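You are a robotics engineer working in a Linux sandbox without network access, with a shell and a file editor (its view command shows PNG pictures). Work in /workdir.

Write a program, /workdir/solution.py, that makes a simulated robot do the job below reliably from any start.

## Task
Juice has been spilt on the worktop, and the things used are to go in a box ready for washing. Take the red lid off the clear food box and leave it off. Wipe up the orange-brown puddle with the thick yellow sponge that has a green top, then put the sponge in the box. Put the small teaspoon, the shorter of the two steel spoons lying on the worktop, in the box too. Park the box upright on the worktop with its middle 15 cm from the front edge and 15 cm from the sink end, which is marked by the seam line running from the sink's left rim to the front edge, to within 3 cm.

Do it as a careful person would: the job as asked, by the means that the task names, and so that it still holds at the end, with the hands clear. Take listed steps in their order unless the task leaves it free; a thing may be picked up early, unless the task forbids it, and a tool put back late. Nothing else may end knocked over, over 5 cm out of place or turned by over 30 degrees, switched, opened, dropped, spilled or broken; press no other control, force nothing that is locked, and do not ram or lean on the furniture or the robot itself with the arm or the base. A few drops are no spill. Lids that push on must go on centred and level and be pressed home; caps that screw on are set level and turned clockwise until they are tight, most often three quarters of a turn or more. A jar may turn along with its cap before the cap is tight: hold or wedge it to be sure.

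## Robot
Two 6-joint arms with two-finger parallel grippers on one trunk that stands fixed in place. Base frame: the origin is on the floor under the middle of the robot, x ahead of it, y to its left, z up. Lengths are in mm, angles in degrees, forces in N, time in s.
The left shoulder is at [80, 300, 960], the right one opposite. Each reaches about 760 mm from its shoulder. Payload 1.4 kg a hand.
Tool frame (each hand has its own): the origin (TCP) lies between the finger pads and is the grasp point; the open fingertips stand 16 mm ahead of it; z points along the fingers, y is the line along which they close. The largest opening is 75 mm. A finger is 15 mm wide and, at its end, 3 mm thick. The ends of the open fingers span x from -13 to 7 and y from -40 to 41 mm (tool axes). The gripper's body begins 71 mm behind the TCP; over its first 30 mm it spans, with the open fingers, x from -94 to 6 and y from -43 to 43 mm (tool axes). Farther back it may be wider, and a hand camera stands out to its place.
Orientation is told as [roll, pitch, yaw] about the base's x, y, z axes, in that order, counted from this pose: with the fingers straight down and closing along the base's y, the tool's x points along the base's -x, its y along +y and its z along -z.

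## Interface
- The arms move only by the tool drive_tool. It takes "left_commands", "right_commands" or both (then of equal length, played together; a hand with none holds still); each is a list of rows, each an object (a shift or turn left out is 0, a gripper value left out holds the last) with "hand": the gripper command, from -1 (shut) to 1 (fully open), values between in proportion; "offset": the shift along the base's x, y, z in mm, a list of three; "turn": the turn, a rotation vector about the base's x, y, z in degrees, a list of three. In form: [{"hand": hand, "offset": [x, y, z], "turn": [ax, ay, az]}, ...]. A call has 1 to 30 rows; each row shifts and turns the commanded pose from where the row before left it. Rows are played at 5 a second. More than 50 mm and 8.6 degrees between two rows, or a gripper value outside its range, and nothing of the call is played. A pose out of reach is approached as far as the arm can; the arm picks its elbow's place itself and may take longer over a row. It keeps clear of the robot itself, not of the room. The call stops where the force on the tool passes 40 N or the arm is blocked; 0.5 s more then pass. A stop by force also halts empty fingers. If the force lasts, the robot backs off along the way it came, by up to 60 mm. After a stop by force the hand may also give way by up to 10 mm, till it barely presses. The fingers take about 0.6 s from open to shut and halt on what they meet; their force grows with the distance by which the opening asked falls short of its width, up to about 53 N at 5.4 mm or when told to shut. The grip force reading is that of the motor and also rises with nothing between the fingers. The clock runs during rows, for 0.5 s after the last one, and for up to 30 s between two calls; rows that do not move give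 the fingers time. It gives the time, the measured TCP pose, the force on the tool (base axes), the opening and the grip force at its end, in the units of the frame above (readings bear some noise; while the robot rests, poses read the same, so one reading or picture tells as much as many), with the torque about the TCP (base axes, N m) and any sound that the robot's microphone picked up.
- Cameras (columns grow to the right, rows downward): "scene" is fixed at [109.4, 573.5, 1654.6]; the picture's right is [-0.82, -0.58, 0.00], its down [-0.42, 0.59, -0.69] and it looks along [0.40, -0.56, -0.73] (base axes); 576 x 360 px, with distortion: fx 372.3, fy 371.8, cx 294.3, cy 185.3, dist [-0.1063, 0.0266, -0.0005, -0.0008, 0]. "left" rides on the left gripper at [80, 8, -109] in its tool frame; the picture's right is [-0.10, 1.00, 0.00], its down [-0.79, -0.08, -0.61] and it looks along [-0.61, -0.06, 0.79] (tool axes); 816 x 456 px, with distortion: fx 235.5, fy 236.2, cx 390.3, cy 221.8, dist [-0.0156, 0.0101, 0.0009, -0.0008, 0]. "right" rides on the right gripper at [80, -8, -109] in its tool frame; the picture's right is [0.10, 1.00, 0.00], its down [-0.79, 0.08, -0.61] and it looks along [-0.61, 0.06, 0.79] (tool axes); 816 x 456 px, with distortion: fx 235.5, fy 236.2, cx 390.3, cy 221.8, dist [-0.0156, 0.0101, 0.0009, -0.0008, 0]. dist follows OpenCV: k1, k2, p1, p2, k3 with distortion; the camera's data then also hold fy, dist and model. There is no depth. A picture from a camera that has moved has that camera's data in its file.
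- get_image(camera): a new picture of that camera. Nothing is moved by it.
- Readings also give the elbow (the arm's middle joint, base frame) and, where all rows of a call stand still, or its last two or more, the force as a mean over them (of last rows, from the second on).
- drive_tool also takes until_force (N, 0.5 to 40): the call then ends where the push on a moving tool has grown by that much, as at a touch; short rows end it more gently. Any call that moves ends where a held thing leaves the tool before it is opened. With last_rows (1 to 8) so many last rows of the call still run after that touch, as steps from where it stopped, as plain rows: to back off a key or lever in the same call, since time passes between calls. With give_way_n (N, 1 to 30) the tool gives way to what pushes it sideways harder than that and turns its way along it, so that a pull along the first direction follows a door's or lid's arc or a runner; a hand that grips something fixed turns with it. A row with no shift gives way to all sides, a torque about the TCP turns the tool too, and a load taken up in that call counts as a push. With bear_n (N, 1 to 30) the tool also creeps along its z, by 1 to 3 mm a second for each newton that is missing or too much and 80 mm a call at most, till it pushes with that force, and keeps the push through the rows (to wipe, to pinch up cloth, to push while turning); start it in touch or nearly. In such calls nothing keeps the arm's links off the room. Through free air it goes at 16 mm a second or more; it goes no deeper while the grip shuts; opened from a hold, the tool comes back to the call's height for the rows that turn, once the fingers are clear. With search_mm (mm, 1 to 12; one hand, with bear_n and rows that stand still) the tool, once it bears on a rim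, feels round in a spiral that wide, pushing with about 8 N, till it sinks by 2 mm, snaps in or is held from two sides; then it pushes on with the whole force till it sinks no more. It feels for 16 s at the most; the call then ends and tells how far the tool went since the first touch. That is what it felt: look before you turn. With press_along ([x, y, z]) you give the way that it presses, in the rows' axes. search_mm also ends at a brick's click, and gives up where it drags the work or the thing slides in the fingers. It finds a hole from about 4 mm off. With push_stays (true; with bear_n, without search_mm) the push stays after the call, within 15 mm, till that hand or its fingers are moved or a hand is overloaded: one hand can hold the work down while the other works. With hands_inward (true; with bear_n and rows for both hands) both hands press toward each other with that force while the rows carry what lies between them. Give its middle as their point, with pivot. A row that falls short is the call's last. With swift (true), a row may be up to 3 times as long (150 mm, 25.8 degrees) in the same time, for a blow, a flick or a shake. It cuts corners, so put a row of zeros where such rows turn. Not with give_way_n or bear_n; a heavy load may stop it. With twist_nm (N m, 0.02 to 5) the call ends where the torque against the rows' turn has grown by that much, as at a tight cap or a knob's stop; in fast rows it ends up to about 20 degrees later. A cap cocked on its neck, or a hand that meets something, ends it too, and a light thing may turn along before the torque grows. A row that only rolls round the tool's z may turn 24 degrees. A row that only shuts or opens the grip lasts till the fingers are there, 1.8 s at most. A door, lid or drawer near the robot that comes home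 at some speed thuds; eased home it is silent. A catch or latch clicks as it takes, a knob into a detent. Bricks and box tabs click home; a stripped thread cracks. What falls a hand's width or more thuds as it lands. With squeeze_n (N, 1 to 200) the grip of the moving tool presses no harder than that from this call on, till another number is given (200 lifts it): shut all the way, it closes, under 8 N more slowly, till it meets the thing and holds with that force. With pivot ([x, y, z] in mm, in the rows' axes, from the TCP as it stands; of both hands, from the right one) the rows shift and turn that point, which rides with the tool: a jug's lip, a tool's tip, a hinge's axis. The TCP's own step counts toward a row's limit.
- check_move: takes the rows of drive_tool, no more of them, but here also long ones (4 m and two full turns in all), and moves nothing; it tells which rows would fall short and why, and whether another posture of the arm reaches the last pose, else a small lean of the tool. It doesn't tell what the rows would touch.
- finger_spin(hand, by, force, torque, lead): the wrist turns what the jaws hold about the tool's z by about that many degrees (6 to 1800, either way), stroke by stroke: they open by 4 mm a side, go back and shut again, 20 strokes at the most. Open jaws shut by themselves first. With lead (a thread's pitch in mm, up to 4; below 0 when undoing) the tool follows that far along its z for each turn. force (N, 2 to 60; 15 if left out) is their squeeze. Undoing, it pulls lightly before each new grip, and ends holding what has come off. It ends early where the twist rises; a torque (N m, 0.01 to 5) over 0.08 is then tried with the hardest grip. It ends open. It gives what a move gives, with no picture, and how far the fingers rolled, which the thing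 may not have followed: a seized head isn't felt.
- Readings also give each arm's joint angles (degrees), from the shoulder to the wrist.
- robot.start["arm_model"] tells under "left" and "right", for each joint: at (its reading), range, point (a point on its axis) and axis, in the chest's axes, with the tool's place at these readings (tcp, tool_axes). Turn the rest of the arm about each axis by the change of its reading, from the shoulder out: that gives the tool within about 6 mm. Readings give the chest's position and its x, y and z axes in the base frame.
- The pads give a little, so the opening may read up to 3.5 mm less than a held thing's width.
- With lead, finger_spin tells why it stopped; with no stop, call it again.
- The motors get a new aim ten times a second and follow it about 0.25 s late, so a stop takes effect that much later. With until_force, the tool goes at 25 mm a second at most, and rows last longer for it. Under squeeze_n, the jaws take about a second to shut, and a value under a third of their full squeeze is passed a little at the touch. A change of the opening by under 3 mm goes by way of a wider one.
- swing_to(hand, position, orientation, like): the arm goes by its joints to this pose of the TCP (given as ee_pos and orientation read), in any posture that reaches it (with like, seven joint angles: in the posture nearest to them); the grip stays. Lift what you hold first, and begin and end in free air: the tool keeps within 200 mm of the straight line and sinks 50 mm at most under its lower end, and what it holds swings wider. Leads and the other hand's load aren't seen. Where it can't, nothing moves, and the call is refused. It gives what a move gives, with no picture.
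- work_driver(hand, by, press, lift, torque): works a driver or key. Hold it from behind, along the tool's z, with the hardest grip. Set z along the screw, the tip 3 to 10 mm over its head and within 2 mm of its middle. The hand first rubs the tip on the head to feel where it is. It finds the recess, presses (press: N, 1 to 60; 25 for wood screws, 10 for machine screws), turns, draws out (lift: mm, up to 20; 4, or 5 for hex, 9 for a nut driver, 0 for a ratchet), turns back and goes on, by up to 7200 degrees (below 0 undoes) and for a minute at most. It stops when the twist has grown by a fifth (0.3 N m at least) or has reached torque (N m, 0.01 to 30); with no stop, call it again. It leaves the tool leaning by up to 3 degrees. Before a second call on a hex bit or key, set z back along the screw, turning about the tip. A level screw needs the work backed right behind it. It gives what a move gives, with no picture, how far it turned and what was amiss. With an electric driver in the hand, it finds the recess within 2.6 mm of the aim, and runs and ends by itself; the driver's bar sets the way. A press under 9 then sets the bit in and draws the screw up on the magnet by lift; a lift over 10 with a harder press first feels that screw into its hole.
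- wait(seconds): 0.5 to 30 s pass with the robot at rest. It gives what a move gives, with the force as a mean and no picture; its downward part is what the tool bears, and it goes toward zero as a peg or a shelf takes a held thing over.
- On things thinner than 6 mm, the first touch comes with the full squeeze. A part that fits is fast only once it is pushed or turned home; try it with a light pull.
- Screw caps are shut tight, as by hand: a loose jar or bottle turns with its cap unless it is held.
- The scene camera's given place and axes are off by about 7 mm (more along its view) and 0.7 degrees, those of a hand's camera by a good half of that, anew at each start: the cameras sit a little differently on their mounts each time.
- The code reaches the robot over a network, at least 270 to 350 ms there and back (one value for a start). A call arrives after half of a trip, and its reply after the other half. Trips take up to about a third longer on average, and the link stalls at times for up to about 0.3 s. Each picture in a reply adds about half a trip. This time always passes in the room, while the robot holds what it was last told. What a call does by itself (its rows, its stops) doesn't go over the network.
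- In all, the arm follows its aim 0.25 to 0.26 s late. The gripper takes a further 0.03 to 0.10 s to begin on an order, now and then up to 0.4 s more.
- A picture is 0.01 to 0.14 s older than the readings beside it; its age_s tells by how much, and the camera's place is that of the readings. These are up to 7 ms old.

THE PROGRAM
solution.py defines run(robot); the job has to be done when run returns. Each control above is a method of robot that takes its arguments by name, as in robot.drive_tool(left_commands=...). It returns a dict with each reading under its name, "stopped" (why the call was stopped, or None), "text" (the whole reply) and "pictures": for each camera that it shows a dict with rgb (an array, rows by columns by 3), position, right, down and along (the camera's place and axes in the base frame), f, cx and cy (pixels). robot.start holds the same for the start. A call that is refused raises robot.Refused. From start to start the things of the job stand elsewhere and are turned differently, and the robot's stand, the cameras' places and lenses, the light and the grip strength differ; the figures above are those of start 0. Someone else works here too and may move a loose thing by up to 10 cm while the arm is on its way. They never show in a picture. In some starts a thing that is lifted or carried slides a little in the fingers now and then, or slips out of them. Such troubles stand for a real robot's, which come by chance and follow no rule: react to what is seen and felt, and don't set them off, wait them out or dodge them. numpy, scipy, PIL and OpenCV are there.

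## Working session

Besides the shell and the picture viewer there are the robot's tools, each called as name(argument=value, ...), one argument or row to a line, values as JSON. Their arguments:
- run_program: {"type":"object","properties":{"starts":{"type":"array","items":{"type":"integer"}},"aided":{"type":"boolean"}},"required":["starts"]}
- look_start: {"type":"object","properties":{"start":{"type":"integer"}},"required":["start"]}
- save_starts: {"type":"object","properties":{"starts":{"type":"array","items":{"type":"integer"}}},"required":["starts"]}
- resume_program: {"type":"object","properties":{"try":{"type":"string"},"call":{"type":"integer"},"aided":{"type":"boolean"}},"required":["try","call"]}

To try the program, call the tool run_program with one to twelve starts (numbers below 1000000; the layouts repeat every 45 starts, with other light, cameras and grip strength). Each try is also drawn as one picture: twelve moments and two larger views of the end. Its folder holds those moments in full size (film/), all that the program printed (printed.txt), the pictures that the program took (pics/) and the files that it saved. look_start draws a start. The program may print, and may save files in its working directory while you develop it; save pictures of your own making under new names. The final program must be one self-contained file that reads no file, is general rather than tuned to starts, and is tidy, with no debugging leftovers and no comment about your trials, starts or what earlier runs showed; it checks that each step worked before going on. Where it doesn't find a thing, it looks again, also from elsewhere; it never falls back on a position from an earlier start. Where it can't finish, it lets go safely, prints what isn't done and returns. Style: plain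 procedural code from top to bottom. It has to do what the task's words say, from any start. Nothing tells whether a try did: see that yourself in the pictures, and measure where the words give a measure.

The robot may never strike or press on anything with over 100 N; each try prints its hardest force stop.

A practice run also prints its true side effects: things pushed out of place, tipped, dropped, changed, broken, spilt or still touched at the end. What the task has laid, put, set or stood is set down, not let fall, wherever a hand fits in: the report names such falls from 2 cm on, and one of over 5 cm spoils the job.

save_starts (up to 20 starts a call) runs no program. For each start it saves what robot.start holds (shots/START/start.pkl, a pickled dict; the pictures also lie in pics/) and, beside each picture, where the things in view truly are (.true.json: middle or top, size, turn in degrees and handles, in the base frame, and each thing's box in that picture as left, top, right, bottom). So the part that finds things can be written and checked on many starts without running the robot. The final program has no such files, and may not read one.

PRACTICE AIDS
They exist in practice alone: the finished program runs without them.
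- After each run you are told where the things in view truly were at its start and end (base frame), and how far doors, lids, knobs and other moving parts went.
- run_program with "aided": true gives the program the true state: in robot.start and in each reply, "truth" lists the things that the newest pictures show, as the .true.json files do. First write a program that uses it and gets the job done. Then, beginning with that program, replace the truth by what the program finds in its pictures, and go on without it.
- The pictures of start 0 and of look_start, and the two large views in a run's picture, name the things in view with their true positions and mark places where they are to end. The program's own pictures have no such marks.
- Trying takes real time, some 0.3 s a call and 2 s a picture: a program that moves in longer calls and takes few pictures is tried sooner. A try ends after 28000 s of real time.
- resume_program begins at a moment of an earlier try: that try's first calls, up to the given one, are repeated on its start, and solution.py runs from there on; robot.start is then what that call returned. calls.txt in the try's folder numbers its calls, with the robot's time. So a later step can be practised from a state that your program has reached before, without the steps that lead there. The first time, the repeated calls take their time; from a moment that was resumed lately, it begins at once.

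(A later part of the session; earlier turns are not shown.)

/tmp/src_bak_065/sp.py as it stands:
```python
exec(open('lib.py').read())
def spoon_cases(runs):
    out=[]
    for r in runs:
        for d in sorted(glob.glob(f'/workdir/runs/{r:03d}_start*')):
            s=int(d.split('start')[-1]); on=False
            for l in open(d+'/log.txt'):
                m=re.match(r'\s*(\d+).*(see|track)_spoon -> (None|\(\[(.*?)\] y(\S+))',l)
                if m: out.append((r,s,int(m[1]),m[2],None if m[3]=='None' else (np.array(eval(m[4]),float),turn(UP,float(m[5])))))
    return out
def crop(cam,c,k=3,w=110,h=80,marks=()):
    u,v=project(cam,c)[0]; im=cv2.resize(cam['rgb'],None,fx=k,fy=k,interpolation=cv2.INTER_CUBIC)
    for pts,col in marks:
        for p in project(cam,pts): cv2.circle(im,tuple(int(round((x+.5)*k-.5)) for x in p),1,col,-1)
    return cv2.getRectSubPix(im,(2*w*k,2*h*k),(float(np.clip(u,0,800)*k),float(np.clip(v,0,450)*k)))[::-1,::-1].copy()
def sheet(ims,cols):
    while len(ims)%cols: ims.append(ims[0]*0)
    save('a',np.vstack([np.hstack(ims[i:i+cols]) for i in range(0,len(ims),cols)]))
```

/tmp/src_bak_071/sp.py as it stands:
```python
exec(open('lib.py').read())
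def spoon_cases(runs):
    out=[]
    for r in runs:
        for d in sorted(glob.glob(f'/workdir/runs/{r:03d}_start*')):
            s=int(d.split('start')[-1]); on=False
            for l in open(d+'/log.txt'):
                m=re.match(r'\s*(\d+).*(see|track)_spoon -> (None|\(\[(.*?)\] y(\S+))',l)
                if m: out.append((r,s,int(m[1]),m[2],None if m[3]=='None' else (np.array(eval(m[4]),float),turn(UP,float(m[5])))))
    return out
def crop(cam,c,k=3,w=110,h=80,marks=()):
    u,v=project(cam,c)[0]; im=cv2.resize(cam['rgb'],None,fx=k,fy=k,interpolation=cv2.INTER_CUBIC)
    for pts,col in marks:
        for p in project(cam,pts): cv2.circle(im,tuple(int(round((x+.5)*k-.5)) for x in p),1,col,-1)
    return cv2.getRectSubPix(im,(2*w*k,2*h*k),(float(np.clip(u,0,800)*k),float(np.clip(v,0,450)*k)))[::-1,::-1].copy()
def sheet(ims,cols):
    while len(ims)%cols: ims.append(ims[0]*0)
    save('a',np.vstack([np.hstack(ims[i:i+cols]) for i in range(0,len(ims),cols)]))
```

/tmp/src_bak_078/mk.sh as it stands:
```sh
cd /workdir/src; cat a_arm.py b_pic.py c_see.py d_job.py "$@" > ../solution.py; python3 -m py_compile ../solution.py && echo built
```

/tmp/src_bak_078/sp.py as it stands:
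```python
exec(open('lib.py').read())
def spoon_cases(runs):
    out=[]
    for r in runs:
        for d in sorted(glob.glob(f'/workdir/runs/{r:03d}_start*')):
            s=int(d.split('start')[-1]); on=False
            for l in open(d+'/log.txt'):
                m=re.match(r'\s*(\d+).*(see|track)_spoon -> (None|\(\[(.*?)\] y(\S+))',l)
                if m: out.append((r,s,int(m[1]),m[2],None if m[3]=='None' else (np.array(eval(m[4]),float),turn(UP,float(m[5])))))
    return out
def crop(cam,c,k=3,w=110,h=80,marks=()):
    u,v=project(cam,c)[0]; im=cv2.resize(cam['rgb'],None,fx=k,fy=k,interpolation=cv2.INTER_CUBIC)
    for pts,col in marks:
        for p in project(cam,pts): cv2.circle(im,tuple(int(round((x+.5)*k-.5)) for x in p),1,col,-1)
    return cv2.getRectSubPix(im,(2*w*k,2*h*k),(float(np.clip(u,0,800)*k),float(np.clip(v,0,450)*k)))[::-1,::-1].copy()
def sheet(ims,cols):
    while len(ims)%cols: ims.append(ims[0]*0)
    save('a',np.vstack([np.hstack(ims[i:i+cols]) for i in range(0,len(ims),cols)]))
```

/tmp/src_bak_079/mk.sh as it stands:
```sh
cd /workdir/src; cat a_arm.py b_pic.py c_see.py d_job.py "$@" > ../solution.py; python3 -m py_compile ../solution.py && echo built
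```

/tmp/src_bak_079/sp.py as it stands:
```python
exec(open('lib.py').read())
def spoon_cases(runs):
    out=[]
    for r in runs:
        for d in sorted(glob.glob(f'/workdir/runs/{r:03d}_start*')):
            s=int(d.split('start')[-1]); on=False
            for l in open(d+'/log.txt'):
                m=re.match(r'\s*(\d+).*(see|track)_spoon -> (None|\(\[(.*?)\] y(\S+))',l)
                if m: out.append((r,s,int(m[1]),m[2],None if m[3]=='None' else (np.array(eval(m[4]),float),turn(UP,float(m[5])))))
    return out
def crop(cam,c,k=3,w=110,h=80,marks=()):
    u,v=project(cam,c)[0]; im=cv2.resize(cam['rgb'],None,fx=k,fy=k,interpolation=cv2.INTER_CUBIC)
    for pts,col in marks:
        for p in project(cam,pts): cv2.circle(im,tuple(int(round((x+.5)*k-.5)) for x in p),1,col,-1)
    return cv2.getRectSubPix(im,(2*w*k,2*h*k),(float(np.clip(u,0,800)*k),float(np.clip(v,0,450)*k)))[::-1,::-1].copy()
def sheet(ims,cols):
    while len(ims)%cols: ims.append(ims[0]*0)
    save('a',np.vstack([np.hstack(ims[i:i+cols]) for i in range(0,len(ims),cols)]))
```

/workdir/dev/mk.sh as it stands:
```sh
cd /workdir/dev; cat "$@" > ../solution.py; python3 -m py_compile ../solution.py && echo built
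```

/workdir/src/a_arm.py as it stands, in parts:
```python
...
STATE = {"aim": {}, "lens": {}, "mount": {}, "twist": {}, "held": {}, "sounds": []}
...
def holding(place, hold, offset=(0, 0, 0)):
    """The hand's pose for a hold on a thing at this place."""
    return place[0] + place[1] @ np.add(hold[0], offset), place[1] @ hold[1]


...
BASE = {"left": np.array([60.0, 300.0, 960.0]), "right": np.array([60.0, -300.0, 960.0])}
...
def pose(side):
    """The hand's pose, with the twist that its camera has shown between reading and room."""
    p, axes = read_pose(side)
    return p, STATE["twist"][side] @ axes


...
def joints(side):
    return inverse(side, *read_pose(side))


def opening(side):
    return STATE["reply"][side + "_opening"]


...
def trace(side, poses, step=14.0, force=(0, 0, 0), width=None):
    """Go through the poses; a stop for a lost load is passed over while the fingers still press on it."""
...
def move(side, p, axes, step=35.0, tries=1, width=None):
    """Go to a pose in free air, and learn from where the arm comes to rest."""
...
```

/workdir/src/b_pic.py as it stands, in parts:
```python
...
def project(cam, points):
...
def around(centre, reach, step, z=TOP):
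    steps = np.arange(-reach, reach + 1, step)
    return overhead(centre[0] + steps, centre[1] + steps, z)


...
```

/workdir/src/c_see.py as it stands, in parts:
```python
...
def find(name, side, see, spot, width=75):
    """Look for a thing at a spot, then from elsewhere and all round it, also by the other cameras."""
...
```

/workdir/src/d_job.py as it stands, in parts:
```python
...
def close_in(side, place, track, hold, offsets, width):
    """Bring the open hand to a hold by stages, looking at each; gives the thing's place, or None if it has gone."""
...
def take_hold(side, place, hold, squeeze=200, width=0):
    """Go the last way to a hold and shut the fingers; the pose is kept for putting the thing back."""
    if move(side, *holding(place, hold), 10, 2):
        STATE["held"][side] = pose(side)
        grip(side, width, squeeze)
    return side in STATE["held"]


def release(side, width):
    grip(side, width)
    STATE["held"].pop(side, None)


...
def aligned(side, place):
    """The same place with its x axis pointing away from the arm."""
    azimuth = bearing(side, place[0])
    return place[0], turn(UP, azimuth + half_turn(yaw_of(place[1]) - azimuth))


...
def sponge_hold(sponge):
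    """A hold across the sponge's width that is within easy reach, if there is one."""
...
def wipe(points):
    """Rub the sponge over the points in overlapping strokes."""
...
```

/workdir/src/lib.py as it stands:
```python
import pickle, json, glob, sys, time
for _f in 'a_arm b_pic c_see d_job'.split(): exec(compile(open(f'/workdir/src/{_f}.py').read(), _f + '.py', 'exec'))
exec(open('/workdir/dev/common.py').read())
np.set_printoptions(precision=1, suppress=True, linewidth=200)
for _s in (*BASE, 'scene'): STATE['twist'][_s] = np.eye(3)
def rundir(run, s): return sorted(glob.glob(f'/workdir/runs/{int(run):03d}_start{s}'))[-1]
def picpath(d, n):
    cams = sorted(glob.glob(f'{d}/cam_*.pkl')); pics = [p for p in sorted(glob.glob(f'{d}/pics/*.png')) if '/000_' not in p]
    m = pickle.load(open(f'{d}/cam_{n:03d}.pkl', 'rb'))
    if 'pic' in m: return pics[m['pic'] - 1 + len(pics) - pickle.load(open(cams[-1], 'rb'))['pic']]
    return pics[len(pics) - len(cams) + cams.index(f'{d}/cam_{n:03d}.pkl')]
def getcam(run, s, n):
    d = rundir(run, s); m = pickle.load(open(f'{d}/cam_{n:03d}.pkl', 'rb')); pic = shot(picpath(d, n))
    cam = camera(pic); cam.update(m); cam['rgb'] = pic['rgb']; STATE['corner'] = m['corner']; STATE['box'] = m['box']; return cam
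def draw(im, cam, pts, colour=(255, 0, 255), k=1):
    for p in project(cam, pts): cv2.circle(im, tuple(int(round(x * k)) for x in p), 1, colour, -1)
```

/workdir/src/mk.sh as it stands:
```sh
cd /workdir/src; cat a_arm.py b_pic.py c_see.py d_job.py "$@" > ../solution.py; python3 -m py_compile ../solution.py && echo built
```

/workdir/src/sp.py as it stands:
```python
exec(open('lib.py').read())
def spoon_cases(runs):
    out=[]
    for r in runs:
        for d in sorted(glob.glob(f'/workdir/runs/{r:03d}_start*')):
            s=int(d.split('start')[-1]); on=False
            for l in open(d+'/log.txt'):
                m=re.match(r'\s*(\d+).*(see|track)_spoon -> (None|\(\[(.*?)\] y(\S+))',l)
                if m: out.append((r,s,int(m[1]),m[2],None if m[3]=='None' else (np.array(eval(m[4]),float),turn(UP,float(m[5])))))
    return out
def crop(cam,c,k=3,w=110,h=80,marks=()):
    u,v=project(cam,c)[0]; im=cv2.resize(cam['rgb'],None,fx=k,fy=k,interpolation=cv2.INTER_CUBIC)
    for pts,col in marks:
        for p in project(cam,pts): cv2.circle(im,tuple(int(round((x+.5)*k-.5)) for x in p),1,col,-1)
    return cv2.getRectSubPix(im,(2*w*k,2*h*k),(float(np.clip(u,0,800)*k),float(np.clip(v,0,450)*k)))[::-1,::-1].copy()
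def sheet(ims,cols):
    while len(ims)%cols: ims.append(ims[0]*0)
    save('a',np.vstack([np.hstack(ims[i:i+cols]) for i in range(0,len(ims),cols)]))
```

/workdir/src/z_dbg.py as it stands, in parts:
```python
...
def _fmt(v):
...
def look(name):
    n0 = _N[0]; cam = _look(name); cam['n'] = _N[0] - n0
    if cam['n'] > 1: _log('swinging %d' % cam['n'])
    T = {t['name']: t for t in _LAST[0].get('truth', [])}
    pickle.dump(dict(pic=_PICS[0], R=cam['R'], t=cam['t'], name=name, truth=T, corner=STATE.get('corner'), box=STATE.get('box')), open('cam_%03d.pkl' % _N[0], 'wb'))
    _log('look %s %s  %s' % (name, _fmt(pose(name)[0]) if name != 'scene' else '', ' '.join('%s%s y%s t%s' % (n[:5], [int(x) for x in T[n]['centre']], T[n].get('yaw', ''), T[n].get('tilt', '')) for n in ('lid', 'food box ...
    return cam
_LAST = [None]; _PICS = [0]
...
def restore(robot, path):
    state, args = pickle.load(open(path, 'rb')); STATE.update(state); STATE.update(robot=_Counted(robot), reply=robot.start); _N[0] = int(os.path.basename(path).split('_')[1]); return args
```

View /workdir/v/a.png

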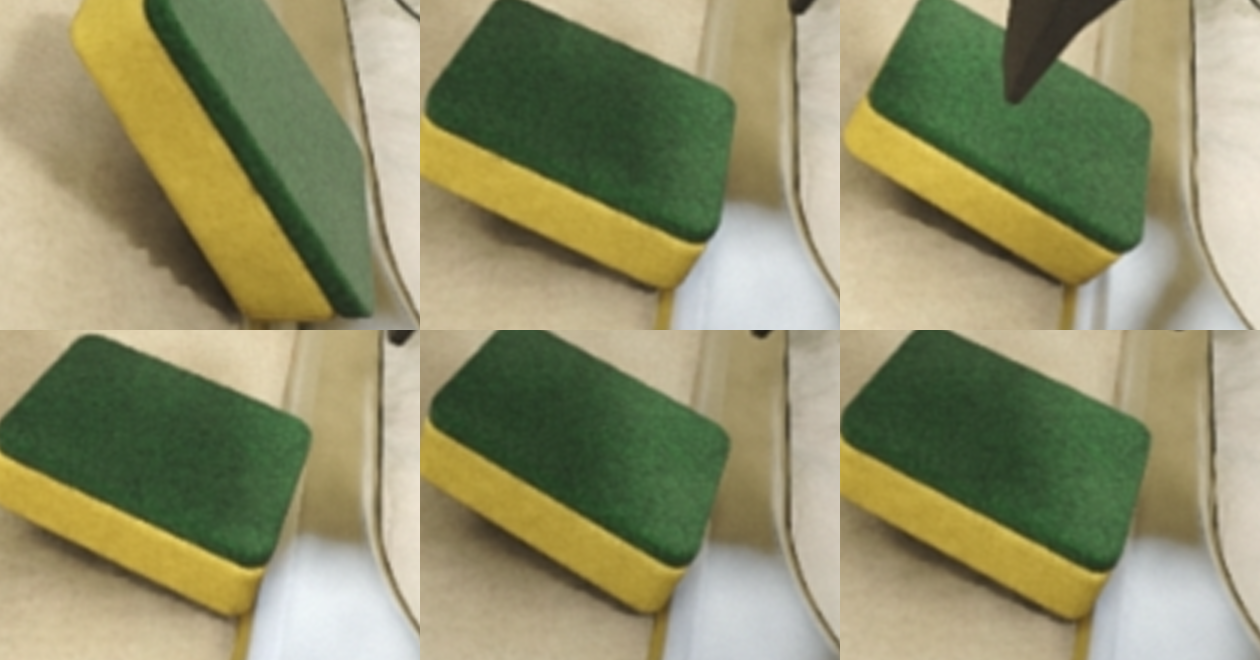

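```bash
cd /workdir/src; ls ../runs/079_start183/st_1[0-9][0-9]* | tr '\n' ' '; cat > /tmp/exp.py <<'E'
def run(robot):
    restore(robot, '/workdir/runs/079_start183/st_168_topple_sponge.pkl')
    STATE["aim"] = {s: joints(s) for s in BASE}
    sponge = find("sponge", "right", see_sponge, np.array([548,-220,900.]))
    print(_fmt(sponge))
    sponge = aligned("right", sponge)
    hold = sponge_hold(sponge)
    sponge = close_in("right", sponge, track_sponge, hold, ((-35, 0, 65), (-12, 0, 30)), 75)
    move("right", *holding(sponge, hold, (-4, 0, 26)), 10, 2)
    take_hold("right", sponge, hold, width=12)
    p, axes = pose("right")
    print(p, opening("right"), STATE["reply"]["right_gripper_force"])
    for d in range(15, 136, 15):
        ok = trace("right", [(p + [0, d, 0], axes)], 8)
        print(d, ok, pose("right")[0] - p, opening("right"), STATE["reply"]["right_gripper_force"], STATE["reply"]["right_force"])
        if d % 45 == 0: look("right"); print(_LAST[0].get("truth") and [t["centre"] for t in _LAST[0]["truth"] if t["name"]=="sponge"])
    release("right", 75)
    print(_fmt(find("sponge", "right", see_sponge, np.array([548,-180,900.]))))
E
sh mk.sh z_dbg.py /tmp/exp.py
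```

```text
../runs/079_start183/st_108_put_box.pkl ../runs/079_start183/st_110_slide_box.pkl ../runs/079_start183/st_125_take_sponge.pkl ../runs/079_start183/st_125_wipe_puddle.pkl ../runs/079_start183/st_136_topple_sponge.pkl ../runs/079_start183/st_143_drag.pkl ../runs/079_start183/st_168_topple_sponge.pkl ../runs/079_start183/st_192_topple_sponge.pkl built
```

resume_program(
  try="079_start183",
  call=172,
  aided=true,
)

```text
start 183: the program ran to its end; ended at 330 s after 30 calls; force stops 0; side effects: none; picture: runs/080_start183/film.png
truly, at the start (base frame, mm): food box middle [570.0, 50.0, 930.0], turned 0.0 degrees; sponge middle [548.0, -238.0, 945.0]; teaspoon middle [692.0, 249.0, 907.0], turned -3.0 degrees; worktop top [710.0, 520.0, 900.0], turned -90.0 degrees; scouring pad middle [480.0, 400.0, 905.0]; top kitchen drawer middle [572.0, 85.0, 777.0], slid to 0.0 (shut 0.0, open 475.0); lid middle [570.0, 50.0, 959.0], turned 0.0 degrees; second kitchen drawer middle [572.0, 85.0, 634.0], slid to 0.0 (shut 0.0, open 475.0)
truly, at the end (base frame, mm): food box middle [444.0, 64.0, 930.0], turned 22.0 degrees; sponge middle [551.0, -212.0, 918.0]; teaspoon middle [692.0, 249.0, 907.0], turned -3.0 degrees; worktop top [710.0, 520.0, 900.0], turned -90.0 degrees; scouring pad middle [480.0, 400.0, 905.0]; lid middle [432.0, 539.0, 913.0], turned -2.0 degrees; top kitchen drawer middle [572.0, 85.0, 777.0], slid to 0.0 (shut 0.0, open 475.0); plain spoon middle [706.0, 442.0, 905.0], turned -2.0 degrees; slim teaspoon middle [781.0, -374.0, 826.0], turned 1.0 degrees; side plate middle [710.0, 600.0, 910.0], turned -60.0 degrees; slim teaspoon middle [782.0, -383.0, 826.0], turned 12.0 degrees; dish brush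 middle [825.0, 0.0, 920.0], turned 82.0 degrees; patterned fork middle [789.0, -411.0, 833.0], turned 47.0 degrees; patterned spoon middle [799.0, -410.0, 833.0], turned 60.0 degrees; small whisk middle [813.0, -428.0, 845.0], turned 84.0 degrees; small fork middle [816.0, -423.0, 830.0], turned 138.0 degrees
truly, parts that move: top kitchen drawer slides from 0 (shut) to 475 (open) mm: 0 at the start, 0 to 0 on the way, 0 at the end; second kitchen drawer slides from 0 (shut) to 475 (open) mm: 0 at the start, 0 to 0 on the way, 0 at the end
([541, -216, 940] y-97 s11)
[ 550.8 -226.7  947.8] 16.3 29.3
15 True [ 0.3  6.7 -1.2] 16.3 29.8 [8.9, -3.4, 1.6]
30 True [-0.4 14.2 -3. ] 16.0 29.2 [6.7, -4.0, 0.4]
45 True [ 0.5 19.2 -4. ] 16.0 29.4 [6.7, -6.5, 1.8]
[[552.0, -209.0, 921.0]]
60 True [ 1.9 24.  -4.5] 16.0 29.2 [-2.1, -8.1, -0.5]
75 True [ 2.9 27.6 -5.9] 16.3 29.4 [-3.8, -10.6, 0.4]
90 True [ 3.5 31.6 -7.1] 16.3 29.1 [-4.3, -12.7, 2.1]
[[554.0, -204.0, 919.0]]
105 True [ 4.9 36.2 -6.4] 16.0 29.3 [-13.4, -15.0, -1.6]
120 True [ 5.9 39.2 -6.9] 16.0 28.7 [-11.2, -16.0, 0.1]
135 True [ 5.8 47.9 -1.4] 12.9 11.5 [-13.4, -17.0, 1.4]
[[556.0, -200.0, 918.0]]
([545, -210, 933] y82 s0)
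```

```bash
cd /workdir/src; cat > /tmp/exp.py <<'E'
def run(robot):
    restore(robot, '/workdir/runs/079_start183/st_168_topple_sponge.pkl')
    STATE["aim"] = {s: joints(s) for s in BASE}
    sponge = find("sponge", "right", see_sponge, np.array([548,-220,900.]))
    sponge = aligned("right", sponge)
    hold = sponge_hold(sponge)
    sponge = close_in("right", sponge, track_sponge, hold, ((-35, 0, 65), (-12, 0, 30)), 75)
    move("right", *holding(sponge, hold, (-4, 0, 26)), 10, 2)
    take_hold("right", sponge, (hold[0] - [10, 0, 6], hold[1]), width=0)
    p, axes = pose("right")
    print(p, opening("right"), STATE["reply"]["right_gripper_force"])
    for way in ([0, -40, 0], [0, -40, 60], [0, 0, 0], [-70, 10, 0], [-120, 30, 20], [0, 0, 0], [70, 20, 0], [0, 0, 0], [0, 0, 60], [0, 0, 120], [0, 20, 170]):
        ok = trace("right", [(p + way, axes)], 8)
        look("right")
        print(way, ok, pose("right")[0] - p, opening("right"), STATE["reply"]["right_gripper_force"], STATE["reply"]["right_force"], [t["centre"] for t in _LAST[0]["truth"] if t["name"]=="sponge"])
E
sh mk.sh z_dbg.py /tmp/exp.py
```

```text
built
```

resume_program(
  try="079_start183",
  call=172,
  aided=true,
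)

```text
start 183: the program ran to its end; ended at 351 s after 39 calls; force stops 2, the hardest at 40 N; side effects: sponge is still touched; picture: runs/081_start183/film.png
truly, at the start (base frame, mm): food box middle [570.0, 50.0, 930.0], turned 0.0 degrees; sponge middle [548.0, -238.0, 945.0]; teaspoon middle [692.0, 249.0, 907.0], turned -3.0 degrees; worktop top [710.0, 520.0, 900.0], turned -90.0 degrees; scouring pad middle [480.0, 400.0, 905.0]; top kitchen drawer middle [572.0, 85.0, 777.0], slid to 0.0 (shut 0.0, open 475.0); lid middle [570.0, 50.0, 959.0], turned 0.0 degrees; second kitchen drawer middle [572.0, 85.0, 634.0], slid to 0.0 (shut 0.0, open 475.0)
truly, at the end (base frame, mm): food box middle [444.0, 64.0, 930.0], turned 22.0 degrees; sponge middle [599.0, -257.0, 927.0]; teaspoon middle [692.0, 249.0, 907.0], turned -3.0 degrees; worktop top [710.0, 520.0, 900.0], turned -90.0 degrees; scouring pad middle [480.0, 400.0, 905.0]; lid middle [432.0, 539.0, 913.0], turned -2.0 degrees; mug middle [460.0, 684.0, 954.0], turned -90.0 degrees; dish brush middle [825.0, 0.0, 920.0], turned 82.0 degrees; bowl middle [791.0, -565.0, 882.0], turned -90.0 degrees; enamel dish middle [979.0, -340.0, 925.0], turned -70.0 degrees; top kitchen drawer middle [572.0, 85.0, 777.0], slid to 0.0 (shut 0.0, open 475.0); plain spoon middle [706.0, 442.0, 905.0], turned -2.0 degrees; side plate middle [710.0, 600.0, 910.0], turned -60.0 degrees; washing-up liquid middle [1025.0, -185.0, 1012.0], turned -82.0 degrees
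truly, parts that move: top kitchen drawer slides from 0 (shut) to 475 (open) mm: 0 at the start, 0 to 0 on the way, 0 at the end; second kitchen drawer slides from 0 (shut) to 475 (open) mm: 0 at the start, 0 to 0 on the way, 0 at the end; hot tap turns from 0 (shut) to 80 (open) degrees: 0 at the start, 0 to 0 on the way, 0 at the end
[ 550.4 -237.6  940. ] 14.1 55.9
[0, -40, 0] True [ -0.9 -23.4   6. ] 13.7 55.7 [4.7, 2.6, -0.6] [[551.0, -237.0, 933.0]]
[0, -40, 60] True [ 50.5 -47.9  47.5] 6.5 12.2 [-19.2, 6.9, -14.9] [[595.0, -248.0, 938.0]]
[0, 0, 0] True [-3.3  7.8 12. ] 0.0 52.5 [-0.8, 0.4, 1.0] [[569.0, -220.0, 918.0]]
[-70, 10, 0] True [-46.5   5.8  16.7] 0.0 41.7 [9.6, -1.7, 2.2] [[537.0, -214.0, 918.0]]
[-120, 30, 20] True [-81.2  13.7  25.5] 0.0 43.3 [12.4, -4.8, -2.0] [[518.0, -218.0, 920.0]]
[0, 0, 0] True [-7.  13.1 14. ] 0.0 45.7 [-9.3, 2.2, -1.2] [[571.0, -225.0, 918.0]]
[70, 20, 0] True [46.2 24.3  7. ] 0.0 43.7 [-9.7, 1.1, -2.3] [[591.0, -237.0, 917.0]]
[0, 0, 0] True [0.  5.7 8.3] 0.0 45.7 [10.0, 1.0, 2.3] [[578.0, -239.0, 925.0]]
[0, 0, 60] True [51.8 -6.6 54.3] 0.0 44.0 [-18.6, 3.9, -14.8] [[596.0, -259.0, 929.0]]
[0, 0, 120] False [ 52.4 -18.   61.5] 0.0 43.5 [3.3, -0.2, -4.4] [[597.0, -256.0, 931.0]]
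[0, 20, 170] False [ 66.8 -16.9  69.1] 0.0 47.6 [-7.1, 1.4, -9.4] [[601.0, -258.0, 931.0]]
```

```bash
cd /workdir/src; sh mk.sh z_dbg.py
```

```text
built
```

run_program(
  starts=[235,236,254,257,258,259,261,262,263,264,265,267],
  aided=true,
)

```text
start 235: the program ran to its end; ended at 482 s after 288 calls; force stops 0; side effects: none; picture: runs/082_start235/film.png
truly, at the start (base frame, mm): food box middle [520.0, 100.0, 930.0], turned 0.0 degrees; sponge middle [611.0, -147.0, 916.0]; teaspoon middle [694.0, 227.0, 907.0], turned -19.0 degrees; worktop top [660.0, 570.0, 900.0], turned -90.0 degrees; scouring pad middle [430.0, 450.0, 905.0]; lid middle [520.0, 100.0, 959.0], turned 0.0 degrees; top kitchen drawer middle [522.0, 135.0, 777.0], slid to 0.0 (shut 0.0, open 475.0)
truly, at the end (base frame, mm): food box middle [437.0, -76.0, 930.0], turned 10.0 degrees; sponge middle [430.0, -77.0, 920.0]; teaspoon middle [439.0, -75.0, 942.0], turned 11.0 degrees; worktop top [660.0, 570.0, 900.0], turned -90.0 degrees; scouring pad middle [430.0, 450.0, 905.0]; lid middle [394.0, 589.0, 913.0], turned 0.0 degrees; plain spoon middle [656.0, 492.0, 905.0], turned -2.0 degrees; mug middle [410.0, 734.0, 954.0], turned -90.0 degrees; side plate middle [660.0, 650.0, 910.0], turned -60.0 degrees; bowl middle [741.0, -515.0, 882.0], turned -90.0 degrees; small whisk middle [763.0, -378.0, 845.0], turned 84.0 degrees; patterned fork middle [739.0, -361.0, 833.0], turned 47.0 degrees; bowl middle [741.0, -515.0, 854.0], turned -90.0 degrees; slim teaspoon middle [731.0, -324.0, 826.0], turned 1.0 degrees; slim teaspoon middle [732.0, -333.0, 826.0], turned 12.0 degrees; small fork middle [766.0, -373.0, 830.0], turned 138.0 degrees
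truly, parts that move: top kitchen drawer slides from 0 (shut) to 475 (open) mm: 0 at the start, 0 to 0 on the way, 0 at the end; second kitchen drawer slides from 0 (shut) to 475 (open) mm: 0 at the start, 0 to 0 on the way, 0 at the end; spray bottle trigger turns from 0 (shut) to 20 (open) degrees: -0 at the start, -0 to -0 on the way, -0 at the end; third kitchen drawer slides from 0 (shut) to 475 (open) mm: 0 at the start, 0 to 0 on the way, 0 at the end

start 236: the program ran to its end; ended at 480 s after 273 calls; force stops 0; side effects: none; picture: runs/082_start236/film.png
truly, at the start (base frame, mm): food box middle [570.0, 0.0, 930.0], turned 0.0 degrees; sponge middle [645.0, -168.0, 916.0]; teaspoon middle [678.0, 170.0, 907.0], turned -165.0 degrees; worktop top [710.0, 470.0, 900.0], turned -90.0 degrees; scouring pad middle [480.0, 350.0, 905.0]; top kitchen drawer middle [572.0, 35.0, 777.0], slid to 0.0 (shut 0.0, open 475.0); lid middle [570.0, 0.0, 959.0], turned 0.0 degrees; second kitchen drawer middle [572.0, 35.0, 634.0], slid to 0.0 (shut 0.0, open 475.0); mug middle [460.0, 634.0, 954.0], turned -90.0 degrees
truly, at the end (base frame, mm): food box middle [490.0, -167.0, 930.0], turned 10.0 degrees; sponge middle [488.0, -167.0, 920.0]; teaspoon middle [489.0, -166.0, 942.0], turned -174.0 degrees; worktop top [710.0, 470.0, 900.0], turned -90.0 degrees; lid middle [446.0, 489.0, 913.0], turned -1.0 degrees; scouring pad middle [480.0, 350.0, 905.0]; mug middle [460.0, 634.0, 954.0], turned -90.0 degrees; side plate middle [710.0, 550.0, 910.0], turned -60.0 degrees; plain spoon middle [706.0, 392.0, 905.0], turned -2.0 degrees
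truly, parts that move: top kitchen drawer slides from 0 (shut) to 475 (open) mm: 0 at the start, 0 to 0 on the way, 0 at the end; second kitchen drawer slides from 0 (shut) to 475 (open) mm: 0 at the start, 0 to 0 on the way, 0 at the end; third kitchen drawer slides from 0 (shut) to 475 (open) mm: 0 at the start, 0 to 0 on the way, 0 at the end

start 254: the program ran to its end; ended at 400 s after 237 calls; force stops 0; side effects: none; picture: runs/082_start254/film.png
truly, at the start (base frame, mm): food box middle [570.0, 50.0, 930.0], turned 0.0 degrees; sponge middle [680.0, -150.0, 916.0]; teaspoon middle [508.0, 267.0, 907.0], turned 29.0 degrees; worktop top [710.0, 520.0, 900.0], turned -90.0 degrees; scouring pad middle [480.0, 400.0, 905.0]; top kitchen drawer middle [572.0, 85.0, 777.0], slid to 0.0 (shut 0.0, open 475.0); lid middle [570.0, 50.0, 959.0], turned 0.0 degrees; second kitchen drawer middle [572.0, 85.0, 634.0], slid to 0.0 (shut 0.0, open 475.0)
truly, at the end (base frame, mm): food box middle [489.0, -119.0, 930.0], turned 11.0 degrees; sponge middle [487.0, -121.0, 920.0]; teaspoon middle [488.0, -117.0, 942.0], turned 10.0 degrees; worktop top [710.0, 520.0, 900.0], turned -90.0 degrees; scouring pad middle [480.0, 400.0, 905.0]; lid middle [446.0, 542.0, 913.0], turned -5.0 degrees; plain spoon middle [706.0, 442.0, 905.0], turned -2.0 degrees; side plate middle [710.0, 600.0, 910.0], turned -60.0 degrees
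truly, parts that move: top kitchen drawer slides from 0 (shut) to 475 (open) mm: 0 at the start, 0 to 0 on the way, 0 at the end; second kitchen drawer slides from 0 (shut) to 475 (open) mm: 0 at the start, 0 to 0 on the way, 0 at the end; right pan cupboard door turns from 0 (shut) to 108 (open) degrees: 0 at the start, 0 to 0 on the way, 0 at the end

start 257: the program ran to its end; ended at 406 s after 255 calls; force stops 0; side effects: none; picture: runs/082_start257/film.png
truly, at the start (base frame, mm): food box middle [520.0, 0.0, 930.0], turned 0.0 degrees; sponge middle [614.0, -211.0, 916.0]; teaspoon middle [419.0, 145.0, 907.0], turned -9.0 degrees; worktop top [660.0, 470.0, 900.0], turned -90.0 degrees; scouring pad middle [430.0, 350.0, 905.0]; mug middle [410.0, 634.0, 954.0], turned -90.0 degrees; lid middle [520.0, 0.0, 959.0], turned 0.0 degrees; plain spoon middle [656.0, 392.0, 905.0], turned -2.0 degrees; top kitchen drawer middle [522.0, 35.0, 777.0], slid to 0.0 (shut 0.0, open 475.0)
truly, at the end (base frame, mm): food box middle [434.0, -168.0, 930.0], turned 10.0 degrees; sponge middle [438.0, -167.0, 920.0]; teaspoon middle [432.0, -166.0, 941.0], turned 11.0 degrees; scouring pad middle [430.0, 350.0, 905.0]; slim teaspoon middle [731.0, -424.0, 826.0], turned 1.0 degrees; patterned fork middle [739.0, -461.0, 833.0], turned 47.0 degrees; slim teaspoon middle [732.0, -433.0, 826.0], turned 12.0 degrees
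truly, parts that move: top kitchen drawer slides from 0 (shut) to 475 (open) mm: 0 at the start, 0 to 0 on the way, 0 at the end; second kitchen drawer slides from 0 (shut) to 475 (open) mm: 0 at the start, 0 to 0 on the way, 0 at the end

start 258: the program ran to its end; ended at 422 s after 239 calls; force stops 0; side effects: none; picture: runs/082_start258/film.png
truly, at the start (base frame, mm): food box middle [570.0, 50.0, 930.0], turned 0.0 degrees; sponge middle [616.0, -179.0, 916.0]; teaspoon middle [678.0, 209.0, 907.0], turned -73.0 degrees; worktop top [710.0, 520.0, 900.0], turned -90.0 degrees; scouring pad middle [480.0, 400.0, 905.0]; top kitchen drawer middle [572.0, 85.0, 777.0], slid to 0.0 (shut 0.0, open 475.0); lid middle [570.0, 50.0, 959.0], turned 0.0 degrees; second kitchen drawer middle [572.0, 85.0, 634.0], slid to 0.0 (shut 0.0, open 475.0)
truly, at the end (base frame, mm): food box middle [487.0, -120.0, 930.0], turned 11.0 degrees; sponge middle [480.0, -122.0, 920.0]; teaspoon middle [488.0, -124.0, 942.0], turned 7.0 degrees; worktop top [710.0, 520.0, 900.0], turned -90.0 degrees; scouring pad middle [480.0, 400.0, 905.0]; lid middle [460.0, 556.0, 913.0], turned -4.0 degrees; mug middle [460.0, 684.0, 954.0], turned -90.0 degrees; plain spoon middle [706.0, 442.0, 905.0], turned -2.0 degrees; side plate middle [710.0, 600.0, 910.0], turned -60.0 degrees
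truly, parts that move: top kitchen drawer slides from 0 (shut) to 475 (open) mm: 0 at the start, 0 to 0 on the way, 0 at the end; second kitchen drawer slides from 0 (shut) to 475 (open) mm: 0 at the start, 0 to 0 on the way, 0 at the end; right pan cupboard door turns from 0 (shut) to 108 (open) degrees: 0 at the start, 0 to 0 on the way, 0 at the end; third kitchen drawer slides from 0 (shut) to 475 (open) mm: 0 at the start, 0 to 0 on the way, 0 at the end

start 259: the program ran to its end; ended at 424 s after 256 calls; force stops 0; side effects: none; picture: runs/082_start259/film.png
truly, at the start (base frame, mm): food box middle [520.0, 50.0, 930.0], turned 0.0 degrees; sponge middle [653.0, -193.0, 916.0]; teaspoon middle [641.0, 272.0, 907.0], turned -41.0 degrees; worktop top [660.0, 520.0, 900.0], turned -90.0 degrees; scouring pad middle [430.0, 400.0, 905.0]; lid middle [520.0, 50.0, 959.0], turned 0.0 degrees; top kitchen drawer middle [522.0, 85.0, 777.0], slid to 0.0 (shut 0.0, open 475.0); mug middle [410.0, 684.0, 954.0], turned -90.0 degrees; plain spoon middle [656.0, 442.0, 905.0], turned -2.0 degrees
truly, at the end (base frame, mm): food box middle [439.0, -116.0, 930.0], turned 10.0 degrees; sponge middle [442.0, -115.0, 920.0]; teaspoon middle [439.0, -120.0, 942.0], turned 8.0 degrees; worktop top [660.0, 520.0, 900.0], turned -90.0 degrees; scouring pad middle [430.0, 400.0, 905.0]; plain spoon middle [656.0, 442.0, 905.0], turned -2.0 degrees; side plate middle [660.0, 600.0, 910.0], turned -60.0 degrees; patterned fork middle [739.0, -411.0, 833.0], turned 47.0 degrees; small whisk middle [763.0, -428.0, 845.0], turned 84.0 degrees; slim teaspoon middle [731.0, -374.0, 826.0], turned 1.0 degrees; bowl middle [741.0, -565.0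, 882.0], turned -90.0 degrees; slim teaspoon middle [732.0, -383.0, 826.0], turned 12.0 degrees
truly, parts that move: top kitchen drawer slides from 0 (shut) to 475 (open) mm: 0 at the start, 0 to 0 on the way, 0 at the end; second kitchen drawer slides from 0 (shut) to 475 (open) mm: 0 at the start, 0 to 0 on the way, 0 at the end; third kitchen drawer slides from 0 (shut) to 475 (open) mm: 0 at the start, 0 to 0 on the way, 0 at the end; spray bottle trigger turns from 0 (shut) to 20 (open) degrees: -0 at the start, -0 to -0 on the way, -0 at the end

start 261: the program ran to its end; ended at 464 s after 274 calls; force stops 0; side effects: none; picture: runs/082_start261/film.png
truly, at the start (base frame, mm): food box middle [520.0, 100.0, 930.0], turned 0.0 degrees; sponge middle [663.0, -156.0, 916.0]; teaspoon middle [554.0, 250.0, 907.0], turned 89.0 degrees; worktop top [660.0, 570.0, 900.0], turned -90.0 degrees; scouring pad middle [430.0, 450.0, 905.0]; lid middle [520.0, 100.0, 959.0], turned 0.0 degrees; top kitchen drawer middle [522.0, 135.0, 777.0], slid to 0.0 (shut 0.0, open 475.0); plain spoon middle [656.0, 492.0, 905.0], turned -2.0 degrees
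truly, at the end (base frame, mm): food box middle [439.0, -77.0, 930.0], turned 10.0 degrees; sponge middle [435.0, -79.0, 920.0]; teaspoon middle [444.0, -69.0, 941.0], turned 170.0 degrees; worktop top [660.0, 570.0, 900.0], turned -90.0 degrees; scouring pad middle [430.0, 450.0, 905.0]; lid middle [394.0, 588.0, 913.0], turned -5.0 degrees; plain spoon middle [656.0, 492.0, 905.0], turned -2.0 degrees; mug middle [410.0, 734.0, 954.0], turned -90.0 degrees; side plate middle [660.0, 650.0, 910.0], turned -60.0 degrees; bowl middle [741.0, -515.0, 882.0], turned -90.0 degrees; small whisk middle [763.0, -378.0, 845.0], turned 84.0 degrees; patterned fork middle [739.0, -361.0, 833.0], turned 47.0 degrees; top kitchen drawer middle [522.0, 135.0, 777.0], slid to 0.0 (shut 0.0, open 475.0); slim teaspoon middle [731.0, -324.0, 826.0], turned 1.0 degrees; bowl middle [741.0, -515.0, 854.0], turned -90.0 degrees; slim teaspoon middle [732.0, -333.0, 826.0], turned 12.0 degrees
truly, parts that move: top kitchen drawer slides from 0 (shut) to 475 (open) mm: 0 at the start, 0 to 0 on the way, 0 at the end; second kitchen drawer slides from 0 (shut) to 475 (open) mm: 0 at the start, 0 to 0 on the way, 0 at the end; right pan cupboard door turns from 0 (shut) to 108 (open) degrees: 0 at the start, 0 to 0 on the way, 0 at the end

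start 262: the program ran to its end; ended at 449 s after 265 calls; force stops 0; side effects: none; picture: runs/082_start262/film.png
truly, at the start (base frame, mm): food box middle [620.0, 0.0, 930.0], turned 0.0 degrees; sponge middle [645.0, -163.0, 916.0]; teaspoon middle [757.0, 166.0, 907.0], turned 24.0 degrees; worktop top [760.0, 470.0, 900.0], turned -90.0 degrees; scouring pad middle [530.0, 350.0, 905.0]; mug middle [510.0, 634.0, 954.0], turned -90.0 degrees; top kitchen drawer middle [622.0, 35.0, 777.0], slid to 0.0 (shut 0.0, open 475.0); lid middle [620.0, 0.0, 959.0], turned 0.0 degrees
truly, at the end (base frame, mm): food box middle [538.0, -166.0, 930.0], turned 11.0 degrees; sponge middle [530.0, -168.0, 920.0]; teaspoon middle [539.0, -170.0, 942.0], turned 13.0 degrees; worktop top [760.0, 470.0, 900.0], turned -90.0 degrees; lid middle [472.0, 490.0, 913.0], turned 4.0 degrees; scouring pad middle [530.0, 350.0, 905.0]; mug middle [510.0, 634.0, 954.0], turned -90.0 degrees; side plate middle [760.0, 550.0, 910.0], turned -60.0 degrees; plain spoon middle [756.0, 392.0, 905.0], turned -2.0 degrees
truly, parts that move: top kitchen drawer slides from 0 (shut) to 475 (open) mm: 0 at the start, 0 to 0 on the way, 0 at the end; second kitchen drawer slides from 0 (shut) to 475 (open) mm: 0 at the start, 0 to 0 on the way, 0 at the end; third kitchen drawer slides from 0 (shut) to 475 (open) mm: 0 at the start, 0 to 0 on the way, 0 at the end

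start 263: the program ran to its end; ended at 440 s after 262 calls; force stops 0; side effects: none; picture: runs/082_start263/film.png
truly, at the start (base frame, mm): food box middle [520.0, 50.0, 930.0], turned 0.0 degrees; sponge middle [667.0, -207.0, 917.0]; teaspoon middle [630.0, 172.0, 907.0], turned -15.0 degrees; worktop top [660.0, 520.0, 900.0], turned -90.0 degrees; scouring pad middle [430.0, 400.0, 905.0]; lid middle [520.0, 50.0, 959.0], turned 0.0 degrees; top kitchen drawer middle [522.0, 85.0, 777.0], slid to 0.0 (shut 0.0, open 475.0); mug middle [410.0, 684.0, 954.0], turned -90.0 degrees; plain spoon middle [656.0, 442.0, 905.0], turned -2.0 degrees
truly, at the end (base frame, mm): food box middle [441.0, -121.0, 930.0], turned 10.0 degrees; sponge middle [447.0, -121.0, 920.0]; teaspoon middle [439.0, -123.0, 941.0], turned 12.0 degrees; worktop top [660.0, 520.0, 900.0], turned -90.0 degrees; scouring pad middle [430.0, 400.0, 905.0]; lid middle [410.0, 541.0, 913.0], turned -3.0 degrees; mug middle [410.0, 684.0, 954.0], turned -90.0 degrees; plain spoon middle [656.0, 442.0, 905.0], turned -2.0 degrees; side plate middle [660.0, 600.0, 910.0], turned -60.0 degrees; patterned fork middle [739.0, -411.0, 833.0], turned 47.0 degrees; small whisk middle [763.0, -428.0, 845.0], turned 84.0 degrees; slim teaspoon middle [731.0, -374.0, 826.0], turned 1.0 degrees; slim teaspoon middle [732.0, -383.0, 826.0], turned 12.0 degrees; bowl middle [741.0, -565.0, 882.0], turned -90.0 degrees
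truly, parts that move: top kitchen drawer slides from 0 (shut) to 475 (open) mm: 0 at the start, 0 to 0 on the way, 0 at the end; second kitchen drawer slides from 0 (shut) to 475 (open) mm: 0 at the start, 0 to 0 on the way, 0 at the end; right pan cupboard door turns from 0 (shut) to 108 (open) degrees: 0 at the start, 0 to 0 on the way, 0 at the end; spray bottle trigger turns from 0 (shut) to 20 (open) degrees: -0 at the start, -0 to -0 on the way, -0 at the end; third kitchen drawer slides from 0 (shut) to 475 (open) mm: 0 at the start, 0 to 0 on the way, 0 at the end

start 264: the program ran to its end; ended at 400 s after 228 calls; force stops 0; side effects: none; picture: runs/082_start264/film.png
truly, at the start (base frame, mm): food box middle [570.0, 100.0, 930.0], turned 0.0 degrees; sponge middle [616.0, -86.0, 916.0]; teaspoon middle [495.0, 242.0, 907.0], turned -130.0 degrees; worktop top [710.0, 570.0, 900.0], turned -90.0 degrees; scouring pad middle [480.0, 450.0, 905.0]; top kitchen drawer middle [572.0, 135.0, 777.0], slid to 0.0 (shut 0.0, open 475.0); lid middle [570.0, 100.0, 959.0], turned 0.0 degrees; second kitchen drawer middle [572.0, 135.0, 634.0], slid to 0.0 (shut 0.0, open 475.0)
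truly, at the end (base frame, mm): food box middle [489.0, -71.0, 930.0], turned 10.0 degrees; sponge middle [497.0, -68.0, 920.0]; teaspoon middle [488.0, -73.0, 942.0], turned -165.0 degrees; worktop top [710.0, 570.0, 900.0], turned -90.0 degrees; scouring pad middle [480.0, 450.0, 905.0]; lid middle [446.0, 602.0, 913.0], turned -3.0 degrees; mug middle [460.0, 734.0, 954.0], turned -90.0 degrees; plain spoon middle [706.0, 492.0, 905.0], turned -2.0 degrees; side plate middle [710.0, 650.0, 910.0], turned -60.0 degrees; top kitchen drawer middle [572.0, 135.0, 777.0], slid to 0.0 (shut 0.0, open 475.0)
truly, parts that move: top kitchen drawer slides from 0 (shut) to 475 (open) mm: 0 at the start, 0 to 0 on the way, 0 at the end; second kitchen drawer slides from 0 (shut) to 475 (open) mm: 0 at the start, 0 to 0 on the way, 0 at the end; right pan cupboard door turns from 0 (shut) to 108 (open) degrees: 0 at the start, 0 to 0 on the way, 0 at the end; third kitchen drawer slides from 0 (shut) to 475 (open) mm: 0 at the start, 0 to 0 on the way, 0 at the end

start 265: the program ran to its end; ended at 407 s after 234 calls; force stops 0; side effects: none; picture: runs/082_start265/film.png
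truly, at the start (base frame, mm): food box middle [570.0, 50.0, 930.0], turned 0.0 degrees; sponge middle [629.0, -165.0, 916.0]; teaspoon middle [547.0, 246.0, 907.0], turned 105.0 degrees; worktop top [710.0, 520.0, 900.0], turned -90.0 degrees; scouring pad middle [480.0, 400.0, 905.0]; top kitchen drawer middle [572.0, 85.0, 777.0], slid to 0.0 (shut 0.0, open 475.0); lid middle [570.0, 50.0, 959.0], turned 0.0 degrees; second kitchen drawer middle [572.0, 85.0, 634.0], slid to 0.0 (shut 0.0, open 475.0)
truly, at the end (base frame, mm): food box middle [485.0, -117.0, 930.0], turned 11.0 degrees; sponge middle [486.0, -119.0, 920.0]; teaspoon middle [482.0, -101.0, 943.0], turned -172.0 degrees; worktop top [710.0, 520.0, 900.0], turned -90.0 degrees; scouring pad middle [480.0, 400.0, 905.0]; lid middle [444.0, 547.0, 913.0], turned -3.0 degrees; mug middle [460.0, 684.0, 954.0], turned -90.0 degrees; plain spoon middle [706.0, 442.0, 905.0], turned -2.0 degrees; side plate middle [710.0, 600.0, 910.0], turned -60.0 degrees
truly, parts that move: top kitchen drawer slides from 0 (shut) to 475 (open) mm: 0 at the start, 0 to 0 on the way, 0 at the end; second kitchen drawer slides from 0 (shut) to 475 (open) mm: 0 at the start, 0 to 0 on the way, 0 at the end

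start 267: the program ran to its end; ended at 390 s after 230 calls; force stops 0; side effects: none; picture: runs/082_start267/film.png
truly, at the start (base frame, mm): food box middle [520.0, 100.0, 930.0], turned 0.0 degrees; sponge middle [665.0, -162.0, 916.0]; teaspoon middle [636.0, 278.0, 907.0], turned 141.0 degrees; worktop top [660.0, 570.0, 900.0], turned -90.0 degrees; scouring pad middle [430.0, 450.0, 905.0]; lid middle [520.0, 100.0, 959.0], turned 0.0 degrees; top kitchen drawer middle [522.0, 135.0, 777.0], slid to 0.0 (shut 0.0, open 475.0); plain spoon middle [656.0, 492.0, 905.0], turned -2.0 degrees
truly, at the end (base frame, mm): food box middle [438.0, -71.0, 930.0], turned 11.0 degrees; sponge middle [431.0, -74.0, 920.0]; teaspoon middle [441.0, -62.0, 941.0], turned 173.0 degrees; worktop top [660.0, 570.0, 900.0], turned -90.0 degrees; scouring pad middle [430.0, 450.0, 905.0]; lid middle [394.0, 595.0, 913.0], turned -2.0 degrees; plain spoon middle [656.0, 492.0, 905.0], turned -2.0 degrees; mug middle [410.0, 734.0, 954.0], turned -90.0 degrees; side plate middle [660.0, 650.0, 910.0], turned -60.0 degrees; bowl middle [741.0, -515.0, 882.0], turned -90.0 degrees; top kitchen drawer middle [522.0, 135.0, 777.0], slid to 0.0 (shut 0.0, open 475.0); small whisk middle [763.0, -378.0, 845.0], turned 84.0 degrees; patterned fork middle [739.0, -361.0, 833.0], turned 47.0 degrees; bowl middle [741.0, -515.0, 854.0], turned -90.0 degrees; slim teaspoon middle [731.0, -324.0, 826.0], turned 1.0 degrees; slim teaspoon middle [732.0, -333.0, 826.0], turned 12.0 degrees
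truly, parts that move: top kitchen drawer slides from 0 (shut) to 475 (open) mm: 0 at the start, 0 to 0 on the way, 0 at the end; second kitchen drawer slides from 0 (shut) to 475 (open) mm: 0 at the start, 0 to 0 on the way, 0 at the end; right pan cupboard door turns from 0 (shut) to 108 (open) degrees: 0 at the start, 0 to 0 on the way, 0 at the end; spray bottle trigger turns from 0 (shut) to 20 (open) degrees: -0 at the start, -0 to -0 on the way, -0 at the end
```

```bash
cd /workdir/src; cat > t47.py <<'E'
exec(open('sp.py').read())
ims=[]
for r in map(int,sys.argv[1:]):
  for d in sorted(glob.glob(f'/workdir/runs/{r:03d}_start*')):
    s=int(d.split('start')[-1]); L=open(d+'/log.txt').read().split('\n')
    k=[i for i,l in enumerate(L) if '> load_sponge' in l]
    if not k: continue
    p=next(l for l in L if 'see_puddle -> [' in l); c=np.array(eval(re.search(r'\[(\[.*?\])',p)[1]),float)
    col=[]
    for n in (int(p.split()[0]),int(L[k[0]].split()[0])):
        cam=getcam(r,s,n); g=around(c,105,1.0)
        px=project(cam,g).astype(np.float32).reshape(len(g),-1,2)
        col.append(cv2.remap(cam['rgb'],px,None,cv2.INTER_LINEAR)[::-1,::-1])
    im=np.vstack(col).copy(); cv2.putText(im,'%d w%d'%(s,sum('> wipe(' in l for l in L)),(3,14),0,.5,(0,0,255),1); ims.append(im)
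sheet(ims,6)
E
python3 t47.py 82
```

```text
(no output)
```

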